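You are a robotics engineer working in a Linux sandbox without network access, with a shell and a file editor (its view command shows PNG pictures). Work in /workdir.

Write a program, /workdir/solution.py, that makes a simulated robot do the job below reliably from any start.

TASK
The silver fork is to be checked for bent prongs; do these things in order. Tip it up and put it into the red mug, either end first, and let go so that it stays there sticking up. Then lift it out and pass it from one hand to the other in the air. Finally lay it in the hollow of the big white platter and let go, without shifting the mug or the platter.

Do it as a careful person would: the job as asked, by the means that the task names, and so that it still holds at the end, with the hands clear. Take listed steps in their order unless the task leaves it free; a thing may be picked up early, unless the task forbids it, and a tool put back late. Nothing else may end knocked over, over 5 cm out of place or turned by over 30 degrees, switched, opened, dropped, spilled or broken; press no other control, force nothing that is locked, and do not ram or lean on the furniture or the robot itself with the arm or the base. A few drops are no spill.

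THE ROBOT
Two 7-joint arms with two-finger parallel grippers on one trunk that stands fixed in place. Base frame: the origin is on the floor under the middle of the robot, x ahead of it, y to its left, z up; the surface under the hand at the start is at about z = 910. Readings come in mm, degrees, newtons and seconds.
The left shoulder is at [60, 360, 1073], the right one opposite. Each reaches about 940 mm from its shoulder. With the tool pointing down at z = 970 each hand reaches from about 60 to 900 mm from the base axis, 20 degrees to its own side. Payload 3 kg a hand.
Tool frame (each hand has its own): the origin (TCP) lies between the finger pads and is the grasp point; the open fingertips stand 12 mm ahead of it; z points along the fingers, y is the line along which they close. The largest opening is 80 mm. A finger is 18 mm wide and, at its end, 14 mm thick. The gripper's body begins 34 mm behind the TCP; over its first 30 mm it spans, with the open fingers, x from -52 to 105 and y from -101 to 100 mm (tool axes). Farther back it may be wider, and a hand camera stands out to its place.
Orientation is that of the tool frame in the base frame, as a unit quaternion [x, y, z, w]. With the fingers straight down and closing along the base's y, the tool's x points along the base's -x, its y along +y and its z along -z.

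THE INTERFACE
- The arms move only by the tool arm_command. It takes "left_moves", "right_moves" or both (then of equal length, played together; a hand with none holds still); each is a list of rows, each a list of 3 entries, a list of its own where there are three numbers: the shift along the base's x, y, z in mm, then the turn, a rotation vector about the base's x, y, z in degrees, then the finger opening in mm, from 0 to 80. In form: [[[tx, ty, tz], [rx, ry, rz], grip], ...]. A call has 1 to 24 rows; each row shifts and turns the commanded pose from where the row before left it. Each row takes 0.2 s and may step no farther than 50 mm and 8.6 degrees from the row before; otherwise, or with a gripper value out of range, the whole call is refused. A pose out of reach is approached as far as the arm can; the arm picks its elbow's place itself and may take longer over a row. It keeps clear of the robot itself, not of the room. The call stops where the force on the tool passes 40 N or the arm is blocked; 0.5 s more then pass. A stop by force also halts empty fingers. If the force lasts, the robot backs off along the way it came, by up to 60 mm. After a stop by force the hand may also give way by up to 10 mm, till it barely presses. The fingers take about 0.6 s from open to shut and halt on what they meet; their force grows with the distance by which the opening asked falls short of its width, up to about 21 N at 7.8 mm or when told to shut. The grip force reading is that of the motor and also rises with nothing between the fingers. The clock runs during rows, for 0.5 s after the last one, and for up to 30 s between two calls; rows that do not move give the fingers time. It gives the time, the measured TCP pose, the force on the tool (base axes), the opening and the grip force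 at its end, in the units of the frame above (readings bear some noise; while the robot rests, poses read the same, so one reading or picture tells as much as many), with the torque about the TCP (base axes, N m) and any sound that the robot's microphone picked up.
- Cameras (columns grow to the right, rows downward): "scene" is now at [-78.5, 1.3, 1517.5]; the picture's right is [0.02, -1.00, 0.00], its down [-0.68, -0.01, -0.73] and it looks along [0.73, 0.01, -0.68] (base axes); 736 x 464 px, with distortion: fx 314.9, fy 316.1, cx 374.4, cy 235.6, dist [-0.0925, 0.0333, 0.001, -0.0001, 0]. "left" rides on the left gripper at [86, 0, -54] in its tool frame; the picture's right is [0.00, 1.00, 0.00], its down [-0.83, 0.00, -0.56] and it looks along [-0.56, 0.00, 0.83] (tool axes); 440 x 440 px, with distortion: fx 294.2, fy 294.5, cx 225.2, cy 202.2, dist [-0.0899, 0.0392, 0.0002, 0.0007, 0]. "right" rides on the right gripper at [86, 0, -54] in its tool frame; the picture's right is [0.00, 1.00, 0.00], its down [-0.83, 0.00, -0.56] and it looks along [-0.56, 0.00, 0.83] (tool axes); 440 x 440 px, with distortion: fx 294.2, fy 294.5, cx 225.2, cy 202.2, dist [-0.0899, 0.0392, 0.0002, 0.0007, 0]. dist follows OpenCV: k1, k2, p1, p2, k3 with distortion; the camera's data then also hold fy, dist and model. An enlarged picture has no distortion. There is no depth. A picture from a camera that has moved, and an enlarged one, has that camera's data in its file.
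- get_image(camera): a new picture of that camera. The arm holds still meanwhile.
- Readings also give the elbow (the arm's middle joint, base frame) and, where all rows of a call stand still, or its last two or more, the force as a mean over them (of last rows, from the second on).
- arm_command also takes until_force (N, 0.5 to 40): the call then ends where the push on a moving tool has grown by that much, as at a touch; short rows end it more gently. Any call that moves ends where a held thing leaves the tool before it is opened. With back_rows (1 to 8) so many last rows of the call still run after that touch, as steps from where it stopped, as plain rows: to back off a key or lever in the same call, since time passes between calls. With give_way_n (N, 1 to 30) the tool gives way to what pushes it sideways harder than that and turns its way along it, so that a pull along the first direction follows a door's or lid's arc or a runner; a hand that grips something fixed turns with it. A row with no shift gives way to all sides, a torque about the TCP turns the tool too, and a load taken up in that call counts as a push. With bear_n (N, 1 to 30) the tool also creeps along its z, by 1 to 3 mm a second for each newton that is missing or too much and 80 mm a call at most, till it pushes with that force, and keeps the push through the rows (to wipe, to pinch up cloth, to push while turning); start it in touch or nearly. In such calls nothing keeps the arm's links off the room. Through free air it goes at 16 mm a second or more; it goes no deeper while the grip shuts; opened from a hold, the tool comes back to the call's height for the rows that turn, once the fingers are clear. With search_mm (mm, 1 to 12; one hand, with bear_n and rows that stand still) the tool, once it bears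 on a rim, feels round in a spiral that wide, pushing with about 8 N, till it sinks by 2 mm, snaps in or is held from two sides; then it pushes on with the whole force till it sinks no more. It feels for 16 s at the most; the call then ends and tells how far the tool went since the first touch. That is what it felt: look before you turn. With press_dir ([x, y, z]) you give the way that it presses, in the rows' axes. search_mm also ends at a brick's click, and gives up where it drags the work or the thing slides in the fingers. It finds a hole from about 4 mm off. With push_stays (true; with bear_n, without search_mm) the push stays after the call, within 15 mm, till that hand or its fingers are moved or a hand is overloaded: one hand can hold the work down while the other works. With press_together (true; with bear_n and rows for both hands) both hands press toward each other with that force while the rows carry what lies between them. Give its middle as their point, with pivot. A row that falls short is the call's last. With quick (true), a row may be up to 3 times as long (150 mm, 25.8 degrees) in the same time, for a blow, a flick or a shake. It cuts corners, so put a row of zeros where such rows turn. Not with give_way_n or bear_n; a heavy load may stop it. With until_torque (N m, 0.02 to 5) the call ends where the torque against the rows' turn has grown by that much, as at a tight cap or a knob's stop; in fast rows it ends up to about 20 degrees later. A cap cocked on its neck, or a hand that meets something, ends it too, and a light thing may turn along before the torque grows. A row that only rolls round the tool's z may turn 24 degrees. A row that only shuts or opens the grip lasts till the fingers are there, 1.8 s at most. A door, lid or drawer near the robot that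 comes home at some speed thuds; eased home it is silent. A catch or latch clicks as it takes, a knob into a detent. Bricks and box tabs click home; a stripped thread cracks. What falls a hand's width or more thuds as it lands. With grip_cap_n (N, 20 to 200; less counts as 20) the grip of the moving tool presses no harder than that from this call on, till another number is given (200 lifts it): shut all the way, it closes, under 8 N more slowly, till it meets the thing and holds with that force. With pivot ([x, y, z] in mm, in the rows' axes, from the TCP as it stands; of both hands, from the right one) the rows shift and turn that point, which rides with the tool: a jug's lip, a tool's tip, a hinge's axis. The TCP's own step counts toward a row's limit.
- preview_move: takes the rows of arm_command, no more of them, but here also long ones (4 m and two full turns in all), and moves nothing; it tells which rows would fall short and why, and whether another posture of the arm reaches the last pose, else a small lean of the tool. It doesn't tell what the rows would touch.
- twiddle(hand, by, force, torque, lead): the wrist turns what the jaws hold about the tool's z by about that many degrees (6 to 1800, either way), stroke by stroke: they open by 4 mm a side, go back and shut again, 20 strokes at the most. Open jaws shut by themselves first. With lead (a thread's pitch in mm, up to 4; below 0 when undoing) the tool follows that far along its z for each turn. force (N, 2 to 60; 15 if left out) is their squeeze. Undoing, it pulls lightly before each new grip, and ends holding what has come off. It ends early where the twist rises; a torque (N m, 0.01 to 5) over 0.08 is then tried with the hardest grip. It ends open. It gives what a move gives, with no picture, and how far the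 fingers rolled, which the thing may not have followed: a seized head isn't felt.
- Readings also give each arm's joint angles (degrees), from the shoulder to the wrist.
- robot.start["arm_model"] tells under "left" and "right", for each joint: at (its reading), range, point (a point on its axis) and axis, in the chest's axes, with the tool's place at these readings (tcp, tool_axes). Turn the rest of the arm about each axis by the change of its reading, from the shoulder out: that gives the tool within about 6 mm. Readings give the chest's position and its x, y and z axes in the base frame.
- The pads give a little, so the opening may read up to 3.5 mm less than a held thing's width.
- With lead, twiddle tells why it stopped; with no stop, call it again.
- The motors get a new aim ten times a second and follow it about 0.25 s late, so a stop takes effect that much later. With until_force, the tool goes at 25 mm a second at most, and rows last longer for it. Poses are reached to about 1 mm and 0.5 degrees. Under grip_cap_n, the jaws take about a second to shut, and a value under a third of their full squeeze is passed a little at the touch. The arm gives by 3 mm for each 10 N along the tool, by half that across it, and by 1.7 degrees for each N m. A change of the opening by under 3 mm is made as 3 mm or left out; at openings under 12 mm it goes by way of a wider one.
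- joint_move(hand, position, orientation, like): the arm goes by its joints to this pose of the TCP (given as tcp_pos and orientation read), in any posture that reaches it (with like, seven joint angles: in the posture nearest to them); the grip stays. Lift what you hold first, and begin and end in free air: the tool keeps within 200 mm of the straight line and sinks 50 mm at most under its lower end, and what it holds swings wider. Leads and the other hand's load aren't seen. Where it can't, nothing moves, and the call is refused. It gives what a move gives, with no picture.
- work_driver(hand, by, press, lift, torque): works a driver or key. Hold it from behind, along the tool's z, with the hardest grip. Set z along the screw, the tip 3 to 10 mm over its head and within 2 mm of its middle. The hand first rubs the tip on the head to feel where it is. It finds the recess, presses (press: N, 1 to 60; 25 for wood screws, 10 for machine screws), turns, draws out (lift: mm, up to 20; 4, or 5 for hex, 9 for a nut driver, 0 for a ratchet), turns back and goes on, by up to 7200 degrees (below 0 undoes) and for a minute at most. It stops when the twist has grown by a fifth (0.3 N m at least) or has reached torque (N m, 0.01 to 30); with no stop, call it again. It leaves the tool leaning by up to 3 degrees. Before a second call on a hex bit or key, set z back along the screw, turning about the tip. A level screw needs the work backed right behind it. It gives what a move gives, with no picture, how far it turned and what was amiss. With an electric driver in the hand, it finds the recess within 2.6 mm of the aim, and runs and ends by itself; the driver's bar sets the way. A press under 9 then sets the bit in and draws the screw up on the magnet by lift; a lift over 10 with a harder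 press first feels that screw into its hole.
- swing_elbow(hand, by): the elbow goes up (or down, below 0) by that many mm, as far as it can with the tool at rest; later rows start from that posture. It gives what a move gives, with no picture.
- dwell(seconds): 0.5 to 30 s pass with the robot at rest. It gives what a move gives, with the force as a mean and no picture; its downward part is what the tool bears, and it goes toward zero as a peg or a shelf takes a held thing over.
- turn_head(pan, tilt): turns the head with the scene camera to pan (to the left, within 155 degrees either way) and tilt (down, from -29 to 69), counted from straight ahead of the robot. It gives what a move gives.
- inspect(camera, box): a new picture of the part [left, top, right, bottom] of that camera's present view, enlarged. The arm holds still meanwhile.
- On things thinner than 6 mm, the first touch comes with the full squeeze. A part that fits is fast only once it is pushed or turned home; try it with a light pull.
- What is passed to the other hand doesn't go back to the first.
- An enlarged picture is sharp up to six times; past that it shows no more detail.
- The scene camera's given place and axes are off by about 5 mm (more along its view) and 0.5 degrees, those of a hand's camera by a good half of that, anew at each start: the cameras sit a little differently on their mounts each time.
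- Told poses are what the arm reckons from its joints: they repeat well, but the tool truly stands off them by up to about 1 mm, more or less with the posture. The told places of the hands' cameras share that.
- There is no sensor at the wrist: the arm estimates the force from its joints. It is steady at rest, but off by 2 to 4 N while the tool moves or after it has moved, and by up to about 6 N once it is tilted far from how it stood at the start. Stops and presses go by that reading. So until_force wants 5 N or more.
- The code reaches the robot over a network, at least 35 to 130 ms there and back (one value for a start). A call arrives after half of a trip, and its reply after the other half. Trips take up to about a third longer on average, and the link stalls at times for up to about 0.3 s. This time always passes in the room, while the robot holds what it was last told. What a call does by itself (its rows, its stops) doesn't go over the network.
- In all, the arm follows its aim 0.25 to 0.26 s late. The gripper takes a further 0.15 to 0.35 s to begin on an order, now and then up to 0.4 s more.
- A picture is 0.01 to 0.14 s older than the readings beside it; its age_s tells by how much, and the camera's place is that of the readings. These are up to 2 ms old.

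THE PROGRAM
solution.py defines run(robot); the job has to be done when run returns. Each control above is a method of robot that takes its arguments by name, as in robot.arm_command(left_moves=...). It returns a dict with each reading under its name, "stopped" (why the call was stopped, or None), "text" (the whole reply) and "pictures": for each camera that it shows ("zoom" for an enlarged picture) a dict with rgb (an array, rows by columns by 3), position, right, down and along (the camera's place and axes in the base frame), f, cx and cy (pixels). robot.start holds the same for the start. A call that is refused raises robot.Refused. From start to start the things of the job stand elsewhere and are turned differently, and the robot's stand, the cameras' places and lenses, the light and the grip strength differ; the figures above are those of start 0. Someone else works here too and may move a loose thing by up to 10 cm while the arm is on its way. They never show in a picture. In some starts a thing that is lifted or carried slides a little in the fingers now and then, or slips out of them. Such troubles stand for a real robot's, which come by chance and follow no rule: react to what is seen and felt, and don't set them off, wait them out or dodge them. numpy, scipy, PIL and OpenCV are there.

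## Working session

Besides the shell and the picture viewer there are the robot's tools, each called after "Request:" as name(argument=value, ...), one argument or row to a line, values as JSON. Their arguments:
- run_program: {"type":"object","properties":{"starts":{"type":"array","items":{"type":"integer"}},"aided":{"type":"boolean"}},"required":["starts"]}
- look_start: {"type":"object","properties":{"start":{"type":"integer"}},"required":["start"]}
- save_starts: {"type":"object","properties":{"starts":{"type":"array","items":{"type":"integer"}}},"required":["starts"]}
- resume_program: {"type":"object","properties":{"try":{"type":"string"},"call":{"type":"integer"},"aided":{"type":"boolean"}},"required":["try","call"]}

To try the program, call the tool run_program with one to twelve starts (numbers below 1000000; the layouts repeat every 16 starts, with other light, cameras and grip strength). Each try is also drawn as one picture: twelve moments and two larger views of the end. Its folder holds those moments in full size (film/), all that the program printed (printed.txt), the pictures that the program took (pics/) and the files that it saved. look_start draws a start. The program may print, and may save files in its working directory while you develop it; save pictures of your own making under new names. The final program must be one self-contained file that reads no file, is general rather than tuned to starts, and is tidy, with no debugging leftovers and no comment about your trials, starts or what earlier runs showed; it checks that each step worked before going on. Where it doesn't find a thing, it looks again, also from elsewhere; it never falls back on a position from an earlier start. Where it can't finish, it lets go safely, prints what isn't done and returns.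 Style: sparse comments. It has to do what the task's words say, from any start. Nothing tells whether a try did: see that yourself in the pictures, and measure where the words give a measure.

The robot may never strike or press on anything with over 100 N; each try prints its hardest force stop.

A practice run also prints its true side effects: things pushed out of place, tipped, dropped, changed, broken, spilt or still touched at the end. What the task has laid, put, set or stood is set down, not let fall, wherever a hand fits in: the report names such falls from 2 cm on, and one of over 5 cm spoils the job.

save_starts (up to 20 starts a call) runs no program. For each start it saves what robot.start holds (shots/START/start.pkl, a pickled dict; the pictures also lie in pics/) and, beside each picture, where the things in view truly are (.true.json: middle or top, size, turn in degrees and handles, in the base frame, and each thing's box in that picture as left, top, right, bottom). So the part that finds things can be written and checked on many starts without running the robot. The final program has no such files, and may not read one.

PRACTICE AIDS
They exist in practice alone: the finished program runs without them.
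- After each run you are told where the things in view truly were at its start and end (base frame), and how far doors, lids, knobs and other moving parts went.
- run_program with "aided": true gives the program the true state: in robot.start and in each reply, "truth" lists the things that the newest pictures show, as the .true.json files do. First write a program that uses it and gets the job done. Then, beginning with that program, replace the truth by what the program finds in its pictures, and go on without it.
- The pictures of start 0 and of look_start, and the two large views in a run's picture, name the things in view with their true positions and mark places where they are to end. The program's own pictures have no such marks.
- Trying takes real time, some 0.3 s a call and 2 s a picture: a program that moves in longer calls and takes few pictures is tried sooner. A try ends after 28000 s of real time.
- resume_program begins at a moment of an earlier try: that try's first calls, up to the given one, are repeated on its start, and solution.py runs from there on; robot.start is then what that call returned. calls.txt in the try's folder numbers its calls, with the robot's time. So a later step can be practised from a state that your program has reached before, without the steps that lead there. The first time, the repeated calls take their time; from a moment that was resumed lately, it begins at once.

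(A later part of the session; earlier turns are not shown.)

View /workdir/tmp/scenes0.png

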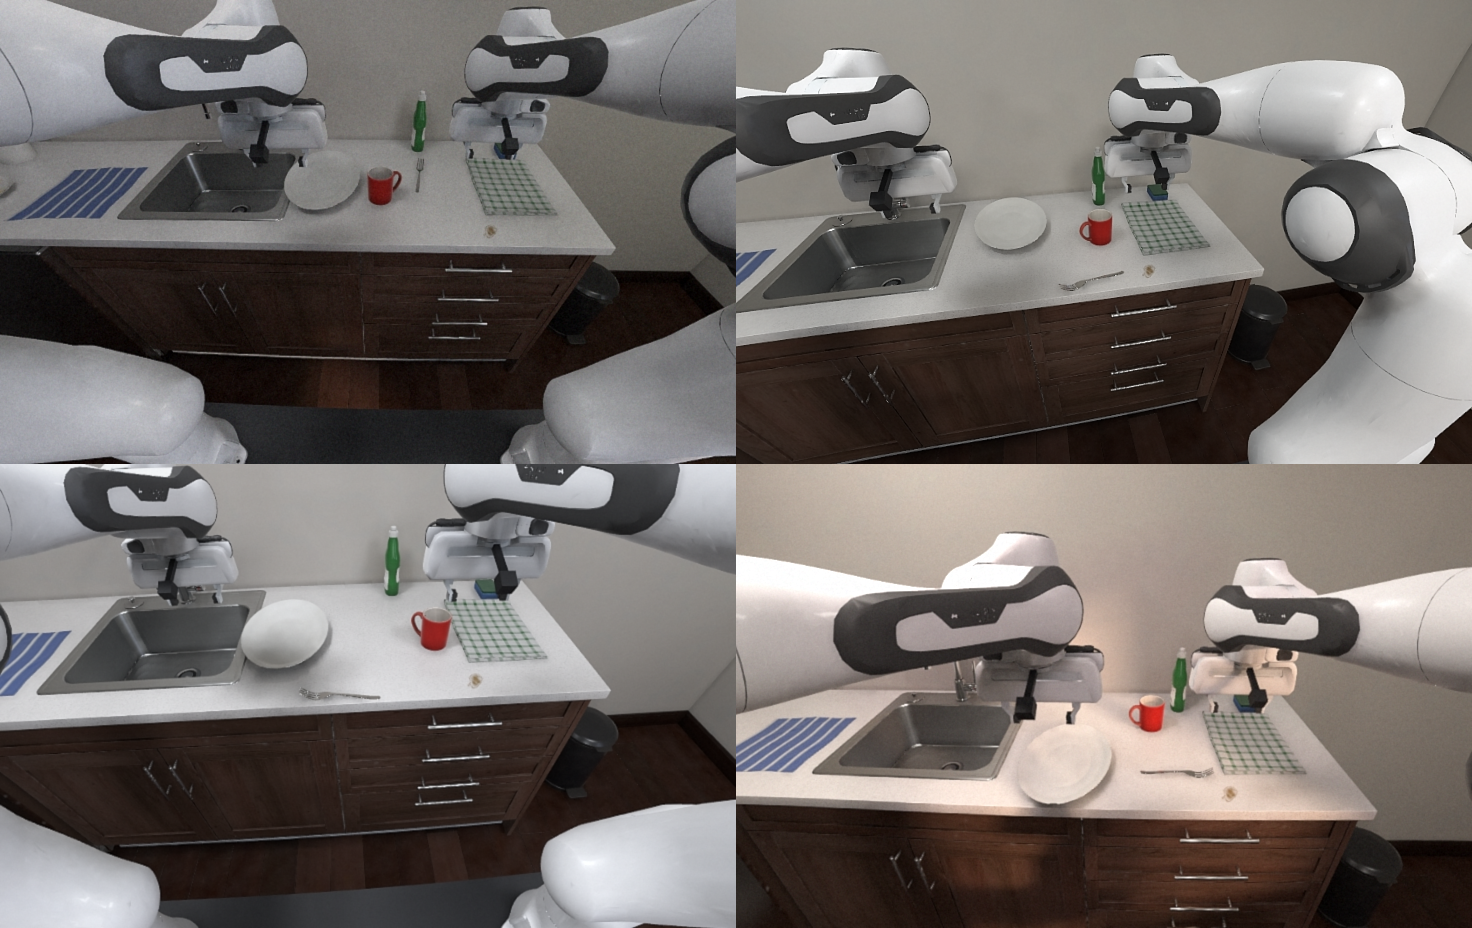

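View /workdir/tmp/scenes1.png

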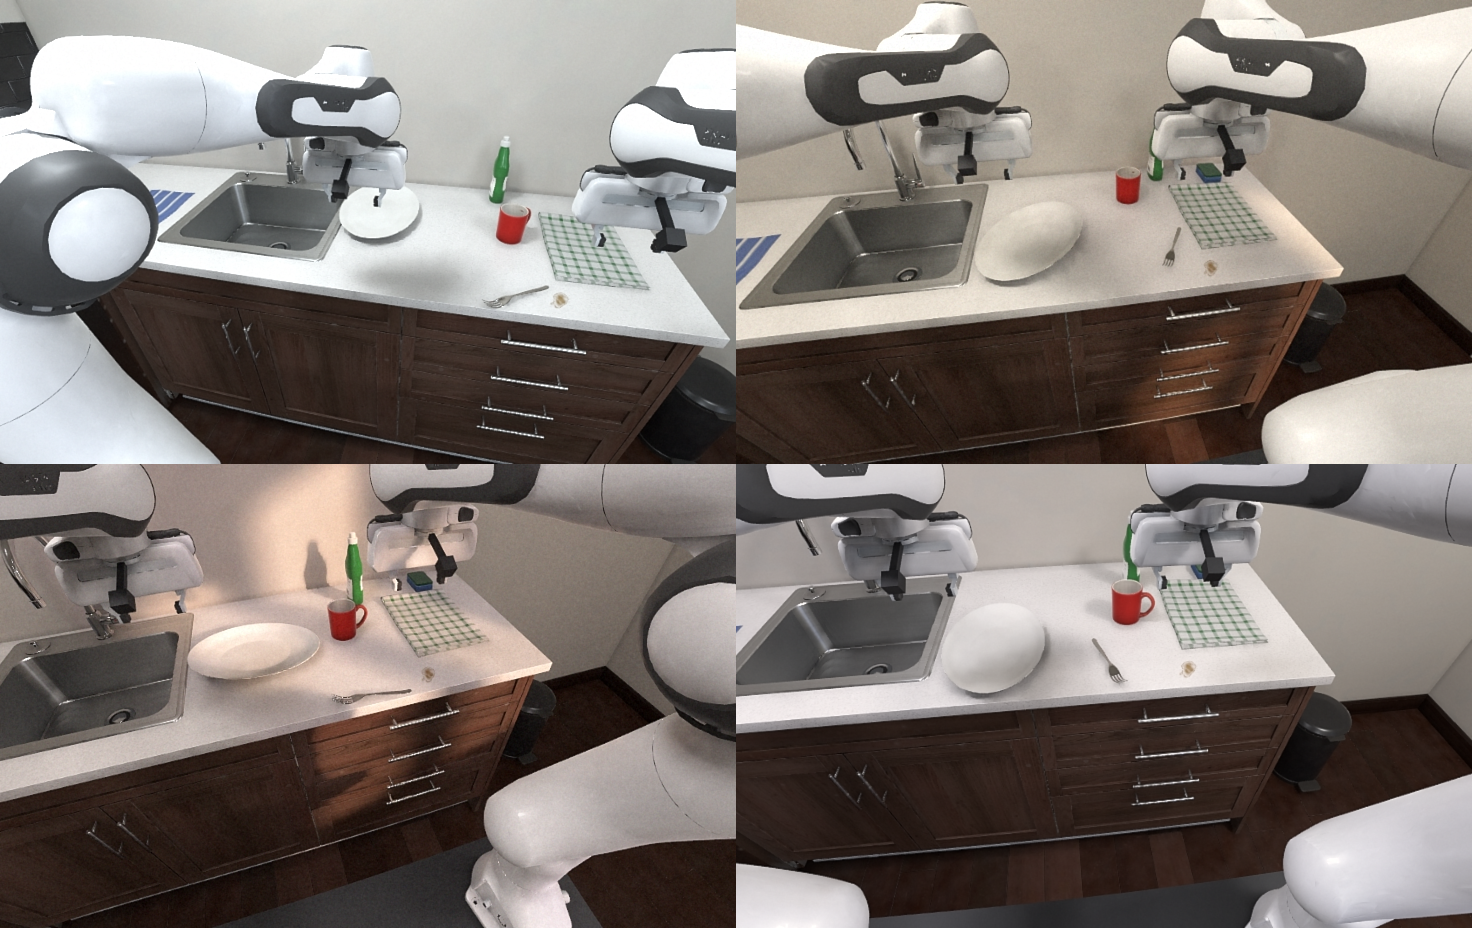

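View /workdir/tmp/scenes2.png

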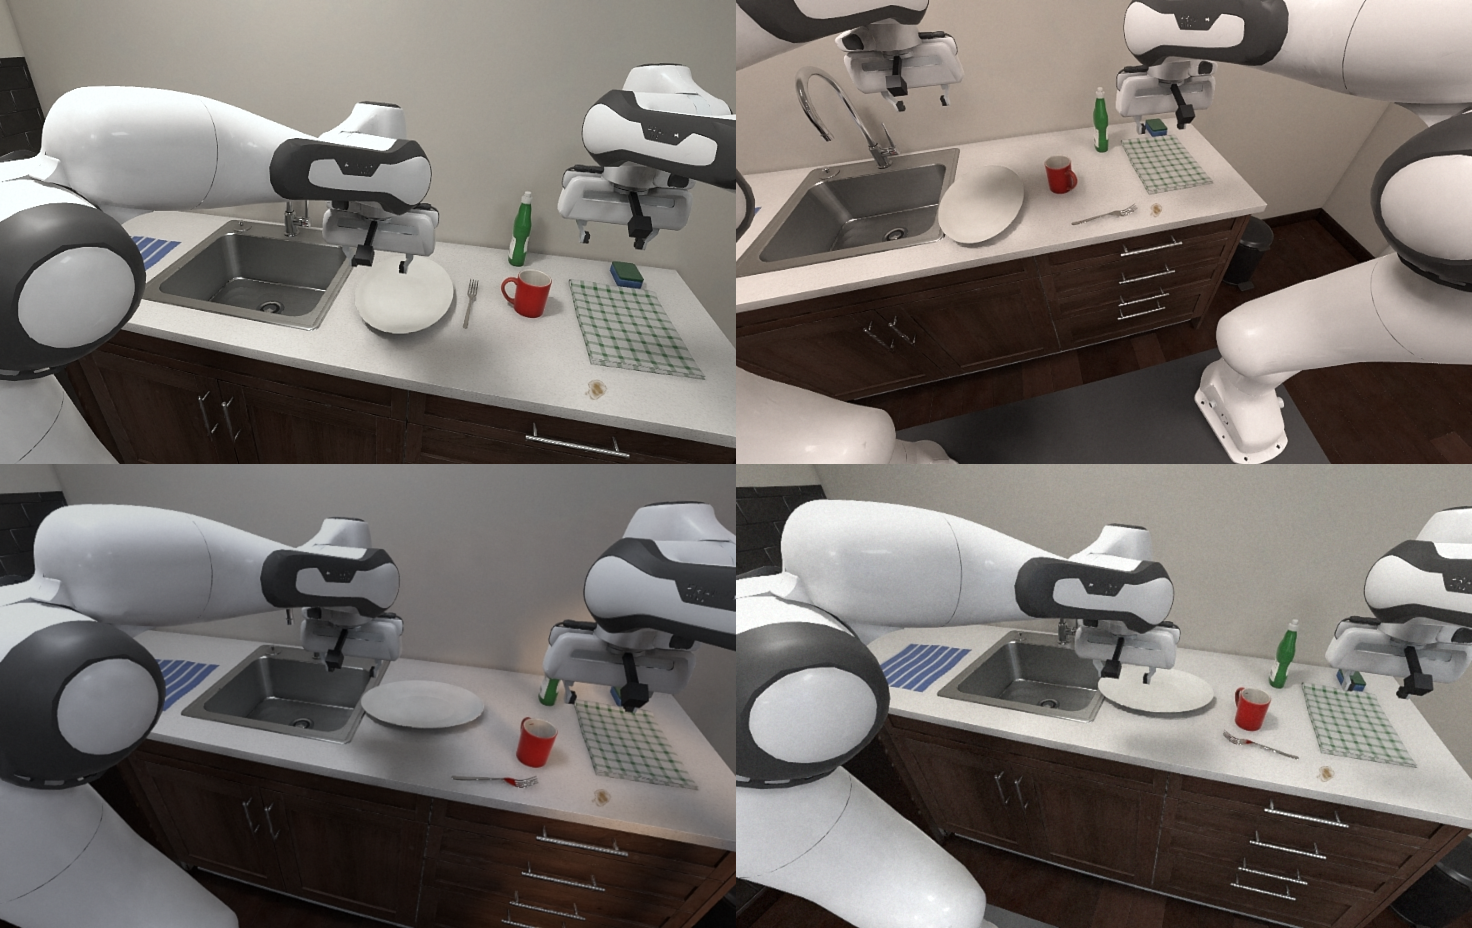

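View /workdir/tmp/scenes3.png

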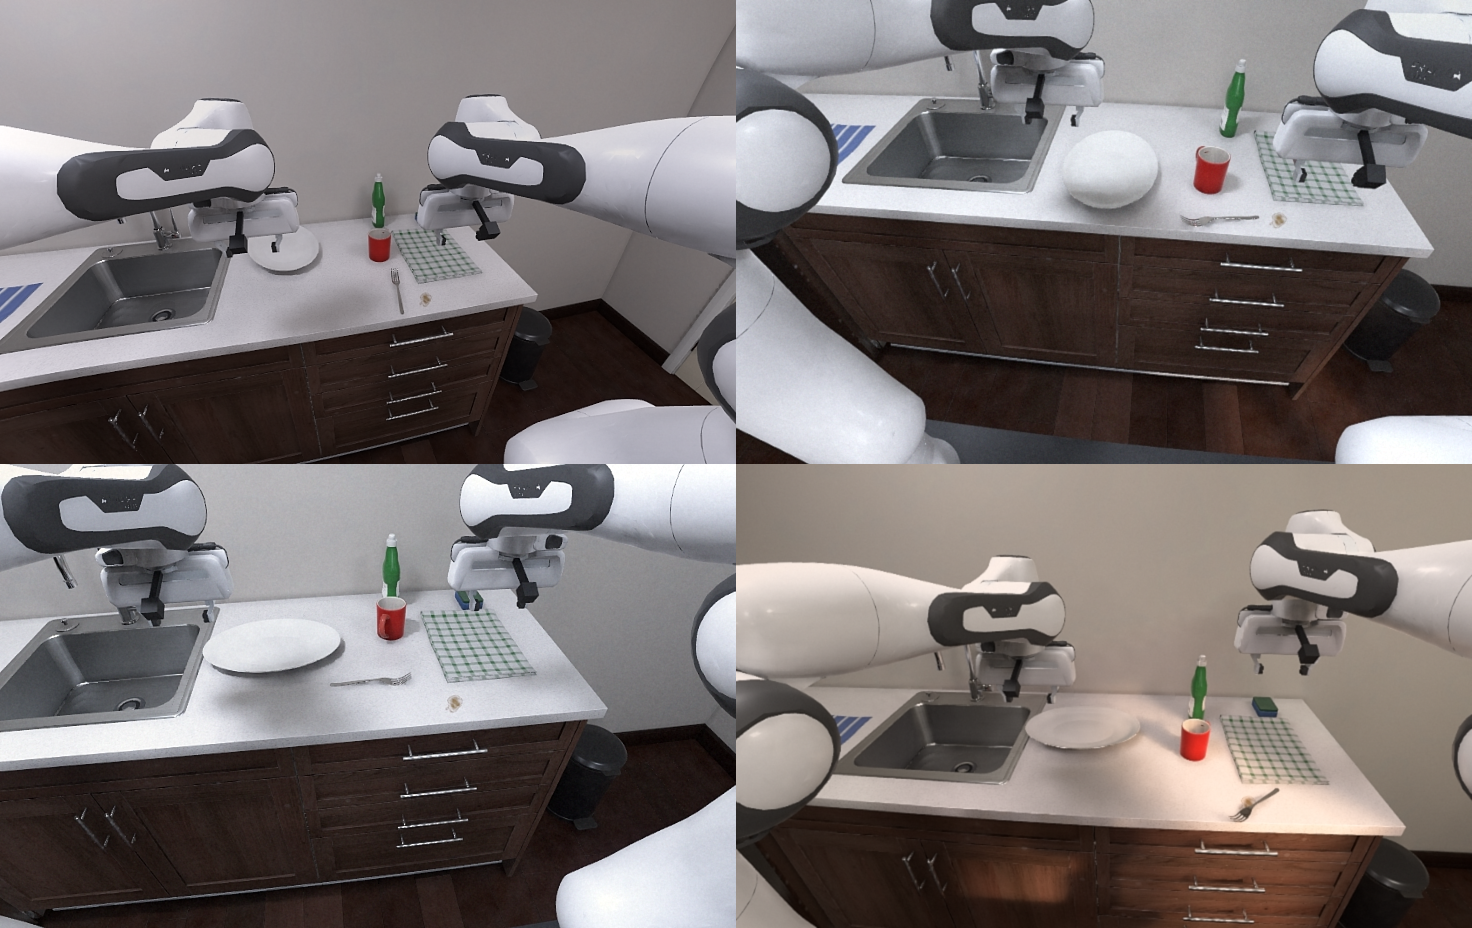

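```bash
cd /workdir; mkdir -p src; cat > src/explib.py <<'EOF'
import numpy as np, cv2, pickle
from scipy.spatial.transform import Rotation as Rot
def unit(v):
    v=np.asarray(v,float); return v/np.linalg.norm(v)
def frame(z,x):
    z=unit(z); x=np.asarray(x,float); x=unit(x-z*(x@z)); return np.column_stack([x,np.cross(z,x),z])
class E:
    def __init__(s,robot):
        s.r=robot; s.last=robot.start; s.grip={h:(80 if robot.start[h+'_width']>40 else 0) for h in('left','right')}; s.n=0; s.log=[]
    def pose(s,h):
        return np.array(s.last[h+'_tcp_pos'],float),Rot.from_quat(s.last[h+'_orientation']).as_matrix()
    def note(s,r):
        if 'left_tcp_pos' in r: s.last=r
        return r
    def rows(s,h,p,R=None,grip=None,step=40,turn=7):
        p0,R0=s.pose(h)
        if R is None:R=R0
        if grip is not None:s.grip[h]=grip
        d=np.asarray(p,float)-p0; w=Rot.from_matrix(R@R0.T).as_rotvec(degrees=True)
        n=int(max(1,np.ceil(np.linalg.norm(d)/step),np.ceil(np.linalg.norm(w)/turn)))
        return [[(d/n).tolist(),(w/n).tolist(),s.grip[h]]]*n
    def move(s,h,p,R=None,grip=None,step=40,turn=7,**k):
        rows=s.rows(h,p,R,grip,step,turn)
        for i in range(0,len(rows),24):
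            r=s.note(s.r.arm_command(**{h+'_moves':rows[i:i+24]},**k))
            if r['stopped']: print('STOP',r['stopped']); break
        print(h,'at',r[h+'_tcp_pos'],'want',np.round(p,1),'q',r[h+'_joint angles'],'F',r[h+'_ft_force'],'w',r[h+'_width'],r[h+'_finger_force'],'t',r['time'])
        return r
    def jmove(s,h,p,R,like=None):
        k={} if like is None else {'like':[float(a) for a in like]}
        r=s.note(s.r.joint_move(hand=h,position=[float(a) for a in p],orientation=Rot.from_matrix(R).as_quat().tolist(),**k))
        print(h,'jm at',r[h+'_tcp_pos'],'q',r[h+'_joint angles'],r['stopped'],'t',r['time'])
        return r
    def keep(s,name,r,key):
        p=dict(r['pictures'][key]); p['truth']=r.get('truth'); p['state']={k:v for k,v in s.last.items() if k not in('pictures','text','arm_model','truth')}
        pickle.dump(p,open(name+'.pkl','wb')); return p
    def pic(s,cam,name): return s.keep(name,s.r.get_image(camera=cam),cam)
    def zoom(s,cam,box,name): return s.keep(name,s.r.inspect(camera=cam,box=[int(b) for b in box]),'zoom')
def proj(p,X):
    X=np.asarray(X,float)-p['position']; z=X@p['along']; x=X@p['right']/z; y=X@p['down']/z
    if p.get('dist') is not None:
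        k1,k2,p1,p2,k3=p['dist']; r=x*x+y*y; g=1+r*(k1+r*(k2+r*k3))
        x,y=x*g+2*p1*x*y+p2*(r+2*x*x),y*g+p1*(r+2*y*y)+2*p2*x*y
    return np.stack([p['cx']+p['f']*x,p['cy']+p.get('fy',p['f'])*y],-1)
def campose(target,dirn,dist,xhint):
    """tool pose whose camera looks along dirn at target"""
    C=frame(dirn,xhint); a=np.arctan2(.56,.83)
    R=C@Rot.from_rotvec([0,a,0]).as_matrix()
    return np.asarray(target,float)-unit(dirn)*dist-R@np.array([86,0,-54.]),R
def truth(r,name):
    for t in r['truth']:
        if t['name']==name and 'centre' in t: return t
EOF
cat src/explib.py - > solution.py <<'EOF'
def run(robot):
    e=E(robot)
    print(robot.start['truth'])
    f=truth(robot.start,'fork'); c=np.array(f['centre']); a=np.radians(f['yaw']); d=np.array([np.cos(a),np.sin(a),0]); side=np.array([d[1],-d[0],0])
    def box(p,pts,m=10):
        u=proj(p,pts); lo=u.min(0)-m; hi=u.max(0)+m; return [max(0,lo[0]),max(0,lo[1]),min(p['rgb'].shape[1],hi[0]),min(p['rgb'].shape[0],hi[1])]
    p,R=campose(c+side*30,[0,0,-1],220,-side)
    r=robot.preview_move(right_moves=e.rows('right',p,R)); print(r)
    r=robot.preview_move(right_moves=[[[200,0,0],[0,0,0],80],[[200,0,0],[0,0,0],80],[[-400,0,0],[0,0,-170],80]]); print(r)
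    r=e.move('right',p,R); print({k:v for k,v in r.items() if k!='pictures'}, list(r['pictures']))
    P=e.pic('right','top')
    Z=e.zoom('right',box(P,[c+d*100+side*20,c-d*100-side*20]),'topz'); print({k:(v.shape if k=='rgb' else v) for k,v in Z.items() if k not in('truth','state')})
    Z=e.zoom('right',box(P,[c+d*100+side*40,c+d*10-side*40]),'topz1'); print({k:(v.shape if k=='rgb' else v) for k,v in Z.items() if k not in('truth','state')})
    Z=e.zoom('right',box(P,[c-d*100+side*40,c-d*10-side*40]),'topz2')
    p,R=campose(c+[0,0,25],side+[0,0,-0.25],230,[0,0,-1])
    e.move('right',p+[0,0,60],R); e.move('right',p,R)
    P=e.pic('right','side')
    e.zoom('right',box(P,[c+d*100+[0,0,20],c-d*100-[0,0,20]]),'sidez')
    e.zoom('right',box(P,[c+d*100+[0,0,20],c-[0,0,20]]),'sidez1')
    e.zoom('right',box(P,[c-d*100+[0,0,20],c-[0,0,20]]),'sidez2')
    e.move('right',[500,-80,1100],frame([0,0,-1],[0,-1,0]))
    r=e.note(robot.turn_head(pan=-5,tilt=36)); print(r['text'],list(r['pictures']))
    S=e.pic('scene','scene')
    Z=e.zoom('scene',box(S,[[500,-250,1330],[500,50,1050]]),'handz');print({k:(v.shape if k=='rgb' else v) for k,v in Z.items() if k not in('truth','state')})
    e.move('right',[500,-130,1100],frame([0,0,-1],[-1,0,0]))
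    p,R=campose([500,-130,1170],[0,-1,0],380,[0,0,-1])
    e.move('left',p,R)
    P=e.pic('left','handside')
    e.zoom('left',box(P,[[380,-130,1250],[580,-130,1070]]),'handsidez')
    e.zoom('left',box(P,[[460,-130,1150],[540,-130,1070]]),'fingerz')
EOF
```

```text
(no output)
```

Request:
run_program(
  starts=[1],
  aided=true,
)

```text
start 1: the program ran to its end; ended at 18 s after 22 calls; force stops 0; side effects: none; picture: runs/002_start1/film.png
truly, at the start (base frame, mm): fork middle [622.0, -107.0, 921.0], turned 104.0 degrees; mug top [824.0, -162.0, 917.0], turned 112.0 degrees; serving platter middle [964.0, 137.0, 924.0], turned -170.0 degrees; mug middle [817.0, -145.0, 957.0], turned 112.0 degrees; tea towel middle [878.0, -393.0, 913.0], its own corners [[711.0, -279.0, 911.0], [713.0, -284.0, 913.0], [720.0, -283.0, 914.0], [724.0, -283.0, 916.0]], 27% lying open
truly, at the end (base frame, mm): fork middle [622.0, -107.0, 921.0], turned 104.0 degrees; mug top [824.0, -162.0, 917.0], turned 112.0 degrees; serving platter middle [964.0, 137.0, 924.0], turned -170.0 degrees; mug middle [817.0, -145.0, 957.0], turned 112.0 degrees
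truly, parts that move: top sink unit drawer slides from 0 (shut) to 475 (open) mm: 0 at the start, 0 to 0 on the way, 0 at the end
], 'top_z': 926.0, 'own_corners': [[711.0, -279.0, 911.0], [713.0, -284.0, 913.0], [720.0, -283.0, 914.0], [724.0, -283.0, 916.0]], 'lies_open': 0.27}, {'name': 'dish soap', 'centre': [1095.0, -200.0, 1022.0], 'size': [78.0, 50.0, 225.0], 'yaw': 0.0, 'tilt': 0, 'foot_top_z': [910.0, 1135.0]}]} []
{'position': array([ 627.7, -125.3, 1160.7]), 'right': array([-0.1975,  0.9803, -0.0088]), 'down': array([0.9748, 0.1973, 0.1042]), 'along': array([ 0.104 ,  0.0119, -0.9946]), 'f': 477.9, 'cx': 178.6, 'cy': 275.1, 'age_s': 0.081, 'rgb': (440, 440, 3)}
{'position': array([ 627.8, -125.2, 1160.7]), 'right': array([-0.1975,  0.9803, -0.0088]), 'down': array([0.9748, 0.1972, 0.1043]), 'along': array([ 0.104 ,  0.012 , -0.9946]), 'f': 953.8, 'cx': -83.7, 'cy': 344.4, 'age_s': 0.085, 'rgb': (440, 440, 3)}
right at [503.3, -136.9, 1080.1] want [ 502.6 -136.8 1079.1] q [4.3, -21.9, 21.3, 155.7, -16.4, 3.7, 28.9] F [1.8, 2.4, 0.3] w 80.1 0.0 t 5.5
right at [501.9, -136.5, 1018.9] want [ 502.6 -136.8 1019.1] q [-21.4, -16.9, 45.5, 158.1, -22.7, -8.3, 37.2] F [1.4, 1.0, 1.5] w 80.1 0.1 t 6.5
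right at [500.6, -81.0, 1099.5] want [ 500  -80 1100] q [44.9, -5.8, -12.2, 120.9, -1.4, 64.8, -56.9] F [0.1, 0.0, 0.5] w 80.1 0.0 t 9.9
time: 11.0
left_tcp_pos: [555.2, 267.7, 1220.7]
left_orientation: [-0.001, 1.0, 0.001, -0.001]
left_ft_force: [-0.7, 1.4, -1.4]
left_ft_torque: [0.02, 0.12, -0.19]
left_width: 80.1
left_finger_force: 0.1
left_joint angles: [4.9, -10.4, 5.1, 108.2, 0.8, 82.3, 9.9]
left_elbow: [83.0, 351.1, 1398.9]
right_tcp_pos: [500.6, -81.1, 1099.4]
right_orientation: [0.708, -0.707, 0.0, 0.0]
right_ft_force: [-0.2, 0.0, 0.5]
right_ft_torque: [-0.19, -0.13, 0.04]
right_width: 80.1
right_finger_force: 0.1
right_joint angles: [44.9, -5.8, -12.2, 120.9, -1.4, 64.7, -56.7]
right_elbow: [106.1, -337.9, 1396.0]
chest position: [-0.1, -0.0, 1073.0]
chest axes: [[1.0, 0.0, 0.0], [0.0, 1.0, 0.0], [0.0, 0.0, 1.0]]
head pan, tilt: [-5.0, 36.0] []
{'position': array([ -74. ,   -7.8, 1528.2]), 'right': array([-0.0863, -0.9963,  0.    ]), 'down': array([-0.5862,  0.0508, -0.8086]), 'along': array([ 0.8056, -0.0697, -0.5884]), 'f': 1014.9, 'cx': 279.6, 'cy': 356.2, 'age_s': 0.085, 'rgb': (461, 736, 3)}
right at [500.9, -130.0, 1099.3] want [ 500 -130 1100] q [35.7, -10.0, -7.7, 125.6, -1.5, 64.1, 29.0] F [-1.4, -0.3, 0.2] w 80.1 0.1 t 14.3
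left at [499.3, 156.5, 1211.7] want [ 500.   157.1 1211.1] q [30.9, -22.2, -20.1, 131.3, 52.6, 66.7, -99.3] F [-2.4, 3.4, 1.4] w 80.1 0.0 t 17.9
```

```bash
cd /workdir; ls runs/002_start1 runs/002_start1/pics; sed -n 2,3p runs/002_start1/printed.txt | cut -c1-1500; cut -c1-150 runs/002_start1/calls.txt | head -8; cat > tools.py <<'EOF'
import pickle,sys,numpy as np,cv2
from PIL import Image
def L(p): return pickle.load(open(p,'rb'))
def grid(ims,out,cols=3,h=440):
    ims=[cv2.resize(np.ascontiguousarray(i if i.ndim==3 else np.dstack([i]*3)),(int(round(i.shape[1]*h/i.shape[0])),h),interpolation=cv2.INTER_AREA) for i in ims]
    rows=[np.hstack(ims[i:i+cols]) for i in range(0,len(ims),cols)]
    w=max(r.shape[1] for r in rows)
    Image.fromarray(np.vstack([np.pad(r,((0,0),(0,w-r.shape[1]),(0,0))) for r in rows])).save(out)
EOF
python3 -c "
from tools import *
import glob
g=lambda n:L(glob.glob(f'runs/002_start1/**/{n}.pkl',recursive=True)[0])['rgb']
grid([g(n) for n in 'top topz topz1 topz2 side sidez sidez1 sidez2'.split()],'tmp/a.png',4)
grid([g(n) for n in 'handz handside handsidez fingerz'.split()],'tmp/b.png',2)
"
```

```text
runs/002_start1:
calls.txt
film
film.png
fingerz.pkl
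handside.pkl
handsidez.pkl
handz.pkl
pics
printed.txt
scene.pkl
side.pkl
sidez.pkl
sidez1.pkl
sidez2.pkl
solution.py
top.pkl
topz.pkl
topz1.pkl
topz2.pkl

runs/002_start1/pics:
000_left.json
000_left.png
000_right.json
000_right.png
000_scene.json
000_scene.png
004_right.json
004_right.png
005_zoom.json
005_zoom.png
006_zoom.json
006_zoom.png
007_zoom.json
007_zoom.png
011_right.json
011_right.png
012_zoom.json
012_zoom.png
013_zoom.json
013_zoom.png
014_zoom.json
014_zoom.png
018_scene.json
018_scene.png
019_zoom.json
019_zoom.png
023_left.json
023_left.png
024_zoom.json
024_zoom.png
025_zoom.json
025_zoom.png
{'stopped': None, 'text': 'right hand would fall short: row 6 (row 6: the arm is stretched; short by 38.0 mm and 6.0 degrees; no clear posture reaches the last pose from here; it does with the tool turned by [22.0, -16.0, -12.0] degrees about the base axes)', 'right hand would fall short': 'row 6 (row 6: the arm is stretched; short by 38.0 mm and 6.0 degrees; no clear posture reaches the last pose from here; it does with the tool turned by [22.0, -16.0, -12.0] degrees about the base axes)', 'truth': [{'name': 'fork', 'centre': [622.0, -107.0, 921.0], 'size': [195.0, 25.0, 22.0], 'yaw': 104.0, 'tilt': 0, 'foot_top_z': [910.0, 932.0], 'handles': [[629.0, -134.0, 917.0]]}, {'name': 'mug', 'top': [824.0, -162.0, 917.0], 'size': [51.0, 51.0], 'yaw': 112.0}, {'name': 'serving platter', 'centre': [964.0, 137.0, 924.0], 'size': [360.0, 246.0, 28.0], 'yaw': -170.0, 'tilt': 0, 'foot_top_z': [910.0, 938.0]}, {'name': 'mug', 'centre': [817.0, -145.0, 957.0], 'size': [116.0, 78.0, 95.0], 'yaw': 112.0, 'tilt': 0, 'foot_top_z': [910.0, 1005.0], 'handles': [[797.0, -96.0, 965.0]]}, {'name': 'tea towel', 'centre': [878.0, -393.0, 913.0], 'corners': [[1042.0, -283.0, 912.0], [711.0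, -279.0, 911.0], [716.0, -510.0, 911.0], [1044.0, -511.0, 911.0]], 'top_z': 926.0, 'own_corners': [[711.0, -279.0, 911.0], [713.0, -284.0, 913.0], [720.0, -283.0, 914.0], [724.0, -283.0, 916.0]], 'lies_open': 0.27}], 'pictures': {}}
{'stopped': None, 'text': 'right hand would fall short: row 1, 2, 3 (row 1: the arm is stretched; short by 40.0 mm and 0.0 degrees; another posture of the arm reaches the last pose)', 'right hand would fall short': 'row 1, 2, 3 (row 1: the arm is stretched; short by 40.0 mm and 0.0 degrees; another posture of the arm reaches the last pose)', 'truth': [{'name': 'fork', 'centre': [622.0, -107.0, 921.0], 'size': [195.0, 25.0, 22.0], 'yaw': 104.0, 'tilt': 0, 'foot_top_z': [910.0, 932.0], 'handles': [[629.0, -134.0, 917.0]]}, {'name': 'mug', 'top': [824.0, -162.0, 917.0], 'size': [51.0, 51.0], 'yaw': 112.0}, {'name': 'serving platter', 'centre': [964.0, 137.0, 924.0], 'size': [360.0, 246.0, 28.0], 'yaw': -170.0, 'tilt': 0, 'foot_top_z': [910.0, 938.0]}, {'name': 'mug', 'centre': [817.0, -145.0, 957.0], 'size': [116.0, 78.0, 95.0], 'yaw': 112.0, 'tilt': 0, 'foot_top_z': [910.0, 1005.0], 'handles': [[797.0, -96.0, 965.0]]}, {'name': 'tea towel', 'centre': [878.0, -393.0, 913.0], 'corners': [[1042.0, -283.0, 912.0], [711.0, -279.0, 911.0], [716.0, -510.0, 911.0], [1044.0, -511.0, 911.0]], 'top_z': 926.0, 'own_corners': [[711.0, -279.0, 911.0], [713.0, -284.0, 913.0], [720.0, -283.0, 914.0], [724.0, -283.0, 916.0]], 'lies_open': 0.27}], 'pictures': {}}
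1 0.1 s preview_move
2 0.1 s preview_move
3 2.2 s arm_command
4 2.3 s get_image
5 2.3 s inspect
6 2.4 s inspect
7 2.5 s inspect
8 5.5 s arm_command
```

View /workdir/tmp/a.png

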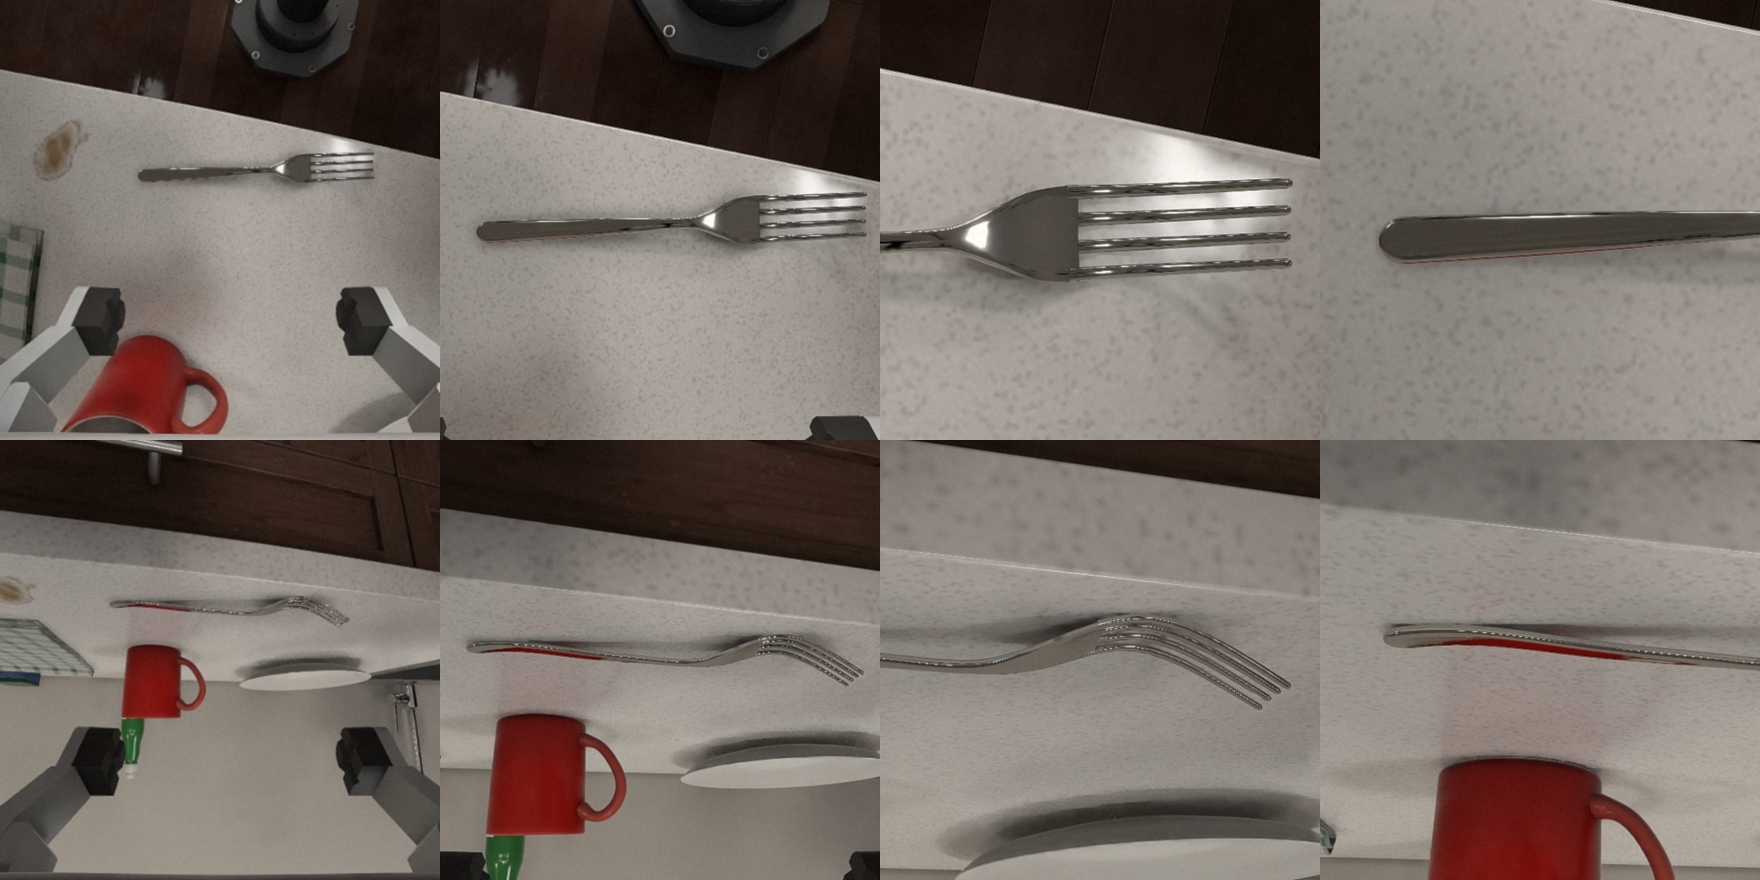

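View /workdir/tmp/b.png

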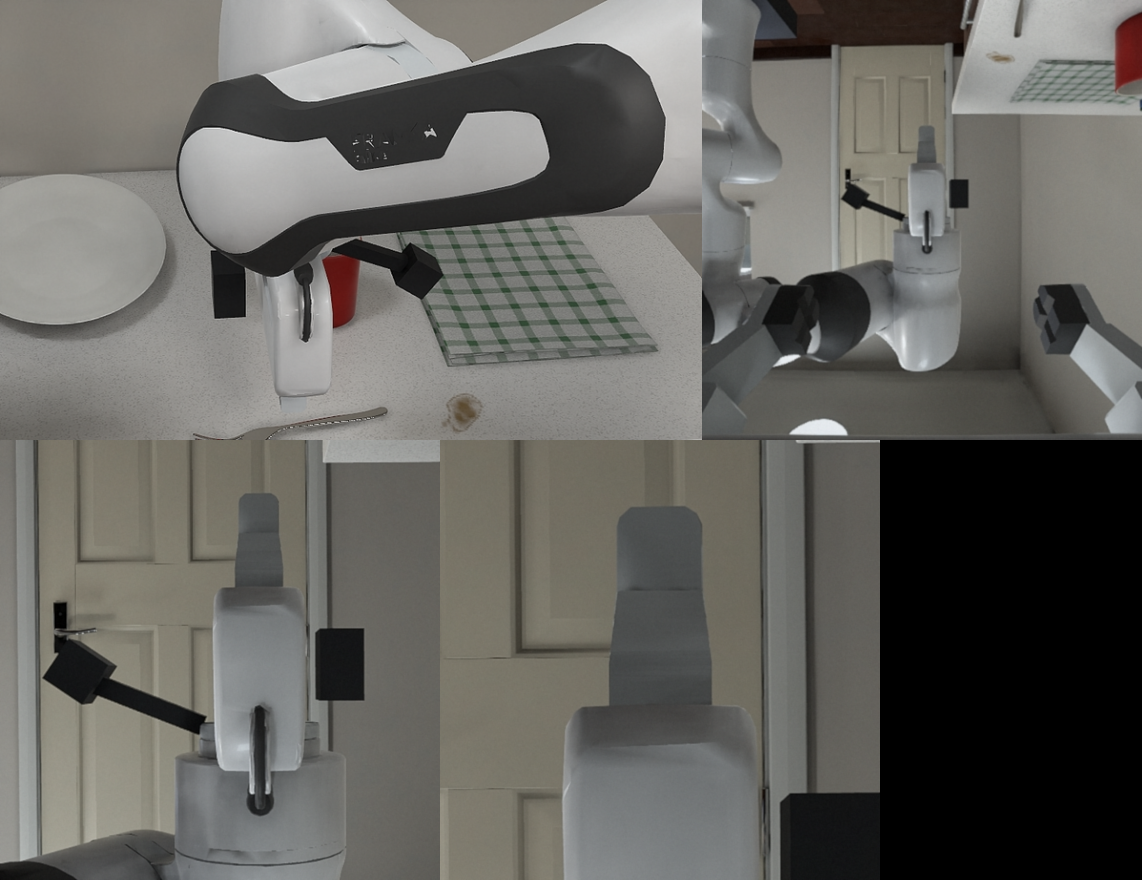

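```bash
cd /workdir; cat >> tools.py <<'EOF'
sys.path.insert(0,'/workdir/src')
from explib import proj,Rot
def rect(p,o,u,v,ur,vr,s=8,step=10):
    U,V=np.meshgrid(np.arange(ur[0],ur[1],1/s),np.arange(vr[1],vr[0],-1/s))
    X=np.array(o)+U[...,None]*np.array(u)+V[...,None]*np.array(v)
    m=proj(p,X).astype(np.float32); im=cv2.remap(p['rgb'],m[...,0],m[...,1],cv2.INTER_CUBIC); ov=im.copy()
    for a in range(int(np.ceil(ur[0]/step))*step,int(ur[1]),step):
        x=int((a-ur[0])*s); cv2.line(ov,(x,0),(x,im.shape[0]),(0,0,255),1); cv2.putText(im,str(a),(x+2,12),0,.4,(255,255,0));cv2.putText(ov,str(a),(x+2,12),0,.4,(255,255,0))
    for a in range(int(np.ceil(vr[0]/step))*step,int(vr[1]),step):
        y=int((vr[1]-a)*s); cv2.line(ov,(0,y),(im.shape[1],y),(0,0,255),1); cv2.putText(im,str(a),(2,y-2),0,.4,(255,255,0));cv2.putText(ov,str(a),(2,y-2),0,.4,(255,255,0))
    return cv2.addWeighted(im,.6,ov,.4,0)
EOF
python3 -c "
from tools import *
g=lambda n:L(f'runs/002_start1/{n}.pkl')
a=np.radians(104);d=np.array([np.cos(a),np.sin(a),0]);w=np.array([-d[1],d[0],0])
A=rect(g('topz'),[622,-107,917],d,w,(-105,105),(-20,20),7)
B=rect(g('sidez'),[622,-107,910],d,[0,0,1],(-105,105),(-10,30),7)
B1=rect(g('sidez1'),[622,-107,910],d,[0,0,1],(-105,105),(-10,30),7)
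B2=rect(g('sidez2'),[622,-107,910],d,[0,0,1],(-105,105),(-10,30),7)
B1[:,:735]=B2[:,:735]
A1=rect(g('topz1'),[622,-107,917],d,w,(-105,105),(-20,20),7);A2=rect(g('topz2'),[622,-107,917],d,w,(-105,105),(-20,20),7);A1[:,:735]=A2[:,:735]
Image.fromarray(np.vstack([A1,B1])).save('tmp/a.png')
p=g('handsidez');o=p['state']['right_tcp_pos']
grid([rect(p,o,[-1,0,0],[0,0,1],(-70,120),(-20,150),3),rect(g('handside'),o,[-1,0,0],[0,0,1],(-100,200),(-20,330),1.5,20),rect(g('fingerz'),np.add(o,[0,46,0]),[-1,0,0],[0,0,1],(-25,25),(-20,45),8,5)],'tmp/b.png',3,520)
"
```

```text
(no output)
```

View /workdir/tmp/a.png

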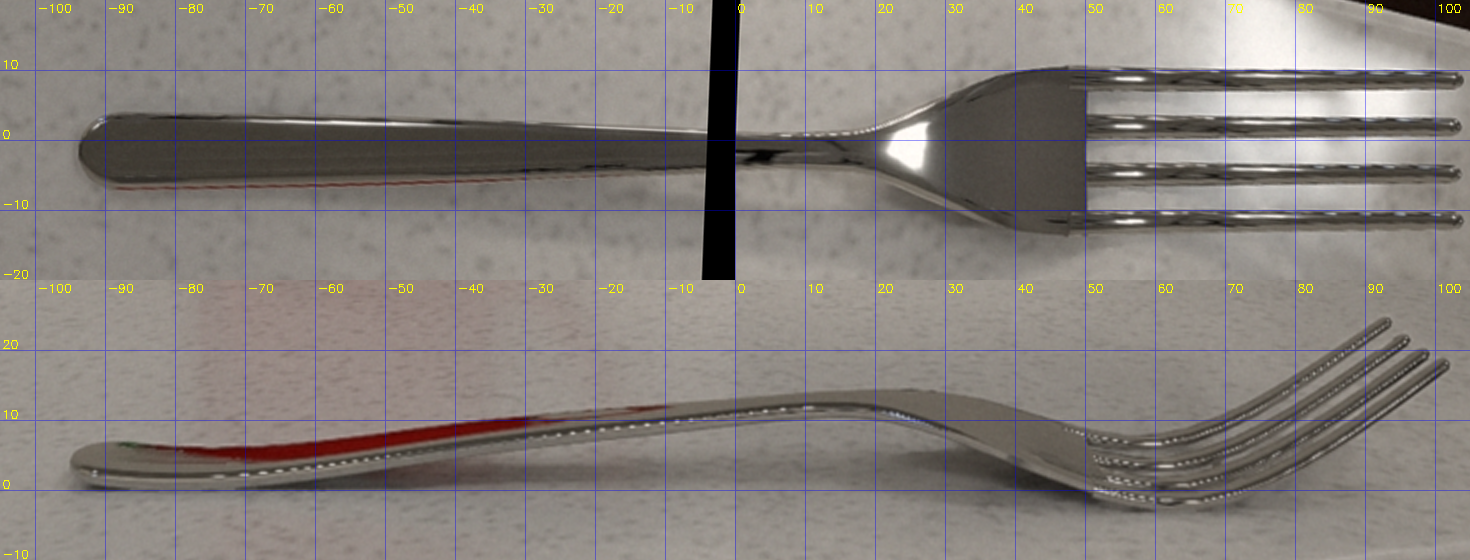

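View /workdir/tmp/b.png

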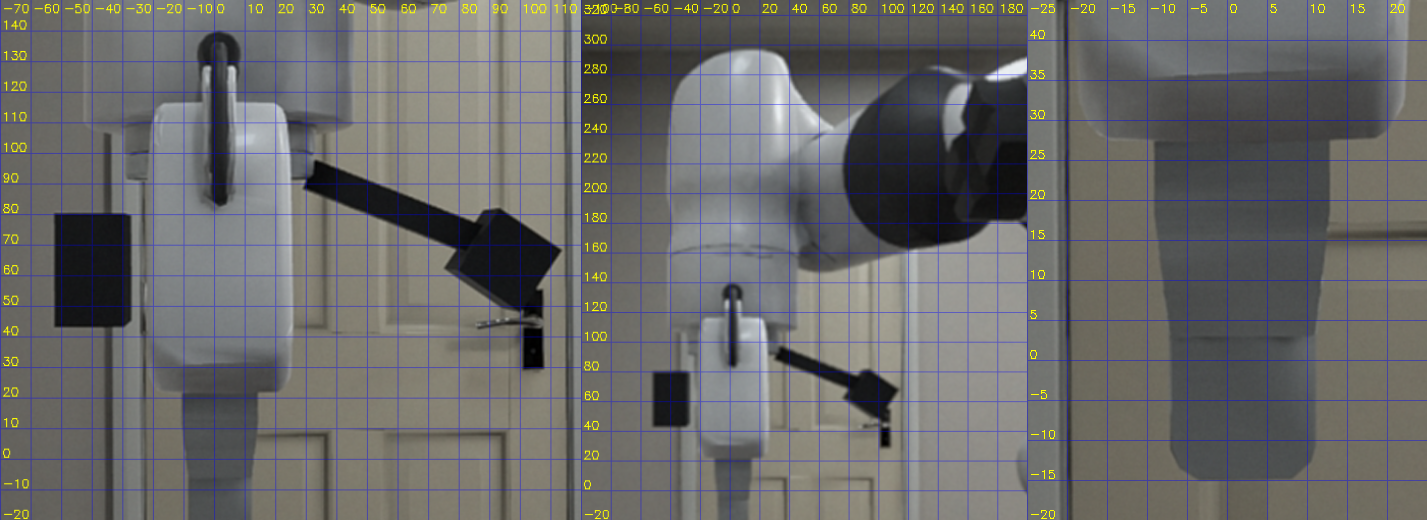

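```bash
cd /workdir; cat src/explib.py - > solution.py <<'EOF'
S=[-97.5,-92,-78,-60,-50,-40,-30,-20,-10,0,10,16,22,30,40,47,60,70,80,90,97.5]
H=[3.5,3,2.5,4.5,5.8,7.2,8.5,9.7,10.7,11.6,12.2,12,11,8.5,5,3,1.7,4,9.5,16,21]
def T(R,p):
    M=np.eye(4);M[:3,:3]=R;M[:3,3]=p;return M
def run(robot):
    e=E(robot)
    def show(tag):
        r=robot.get_image(camera='scene'); print(tag,truth(r,'fork'),truth(r,'mug')['centre']); return r
    def go(h,M,**k): return e.move(h,M[:3,3],M[:3,:3],**k)
    def up(M,z): M=M.copy();M[2,3]+=z;return M
    f=truth(robot.start,'fork'); c=np.array(f['centre']); a=np.radians(f['yaw'])
    F=T(Rot.from_rotvec([0,0,a]).as_matrix(),[c[0],c[1],910])
    mug=np.array([t for t in robot.start['truth'] if t['name']=='mug' and 'top' in t][0]['top'])
    ph=np.radians(55)
    G=T(frame([np.cos(ph),0,-np.sin(ph)],[1,0,0]),[-38,0,16])
    e.move('left',[450,350,1200])
    go('right',up(F@G,80),grip=30)
    go('right',up(F@G,8))
    r=go('right',up(F@G,-6),step=1,until_force=6); print(r['text'][:200])
    r=e.note(robot.dwell(seconds=.5)); print(r['right_tcp_pos'],r['right_ft_force'])
    p,R=e.pose('right'); e.move('right',p+[0,0,1.5])
    p,R=e.pose('right'); e.move('right',p,grip=0)
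    show('closed')
    G=np.linalg.inv(F)@T(*e.pose('right')[::-1]); print(G.round(2))
    go('right',up(F@G,130)); show('lifted'); e.pic('right','held')
    # lean toward the robot, face down
    u=unit([mug[0]-60,mug[1]+360,0]); lam=np.radians(0)
    def fork_at(lam,tip):
        d=np.sin(lam)*u-np.cos(lam)*np.array([0,0,1.]); n=-np.cos(lam)*u-np.sin(lam)*np.array([0,0,1.])
        R=np.column_stack([d,np.cross(n,d),n]); return T(R,tip-R@[97.5,0,21])
    A=fork_at(np.radians(10),mug+[0,0,110]-u*5)@G
    r=e.jmove('right',A[:3,3],A[:3,:3]); print(r['text'][:300]); show('above')
    go('right',fork_at(np.radians(10),mug+[0,0,40]-u*5)@G)
    B=fork_at(np.radians(22),mug+[0,0,4]+u*2)@G
    go('right',B,step=10); show('in')
    go('right',B,grip=30); show('released')
    e.note(robot.dwell(seconds=1)); show('released+1')
    go('right',B@T(np.eye(3),[0,0,-60])); show('clear')
    e.note(robot.dwell(seconds=3)); r=show('clear+3')
    u=proj(r['pictures']['scene'],mug+[0,0,90]); e.zoom('scene',[u[0]-62,u[1]-39,u[0]+62,u[1]+39],'inmug'); e.pic('right','inmug_r')
EOF
```

```text
(no output)
```

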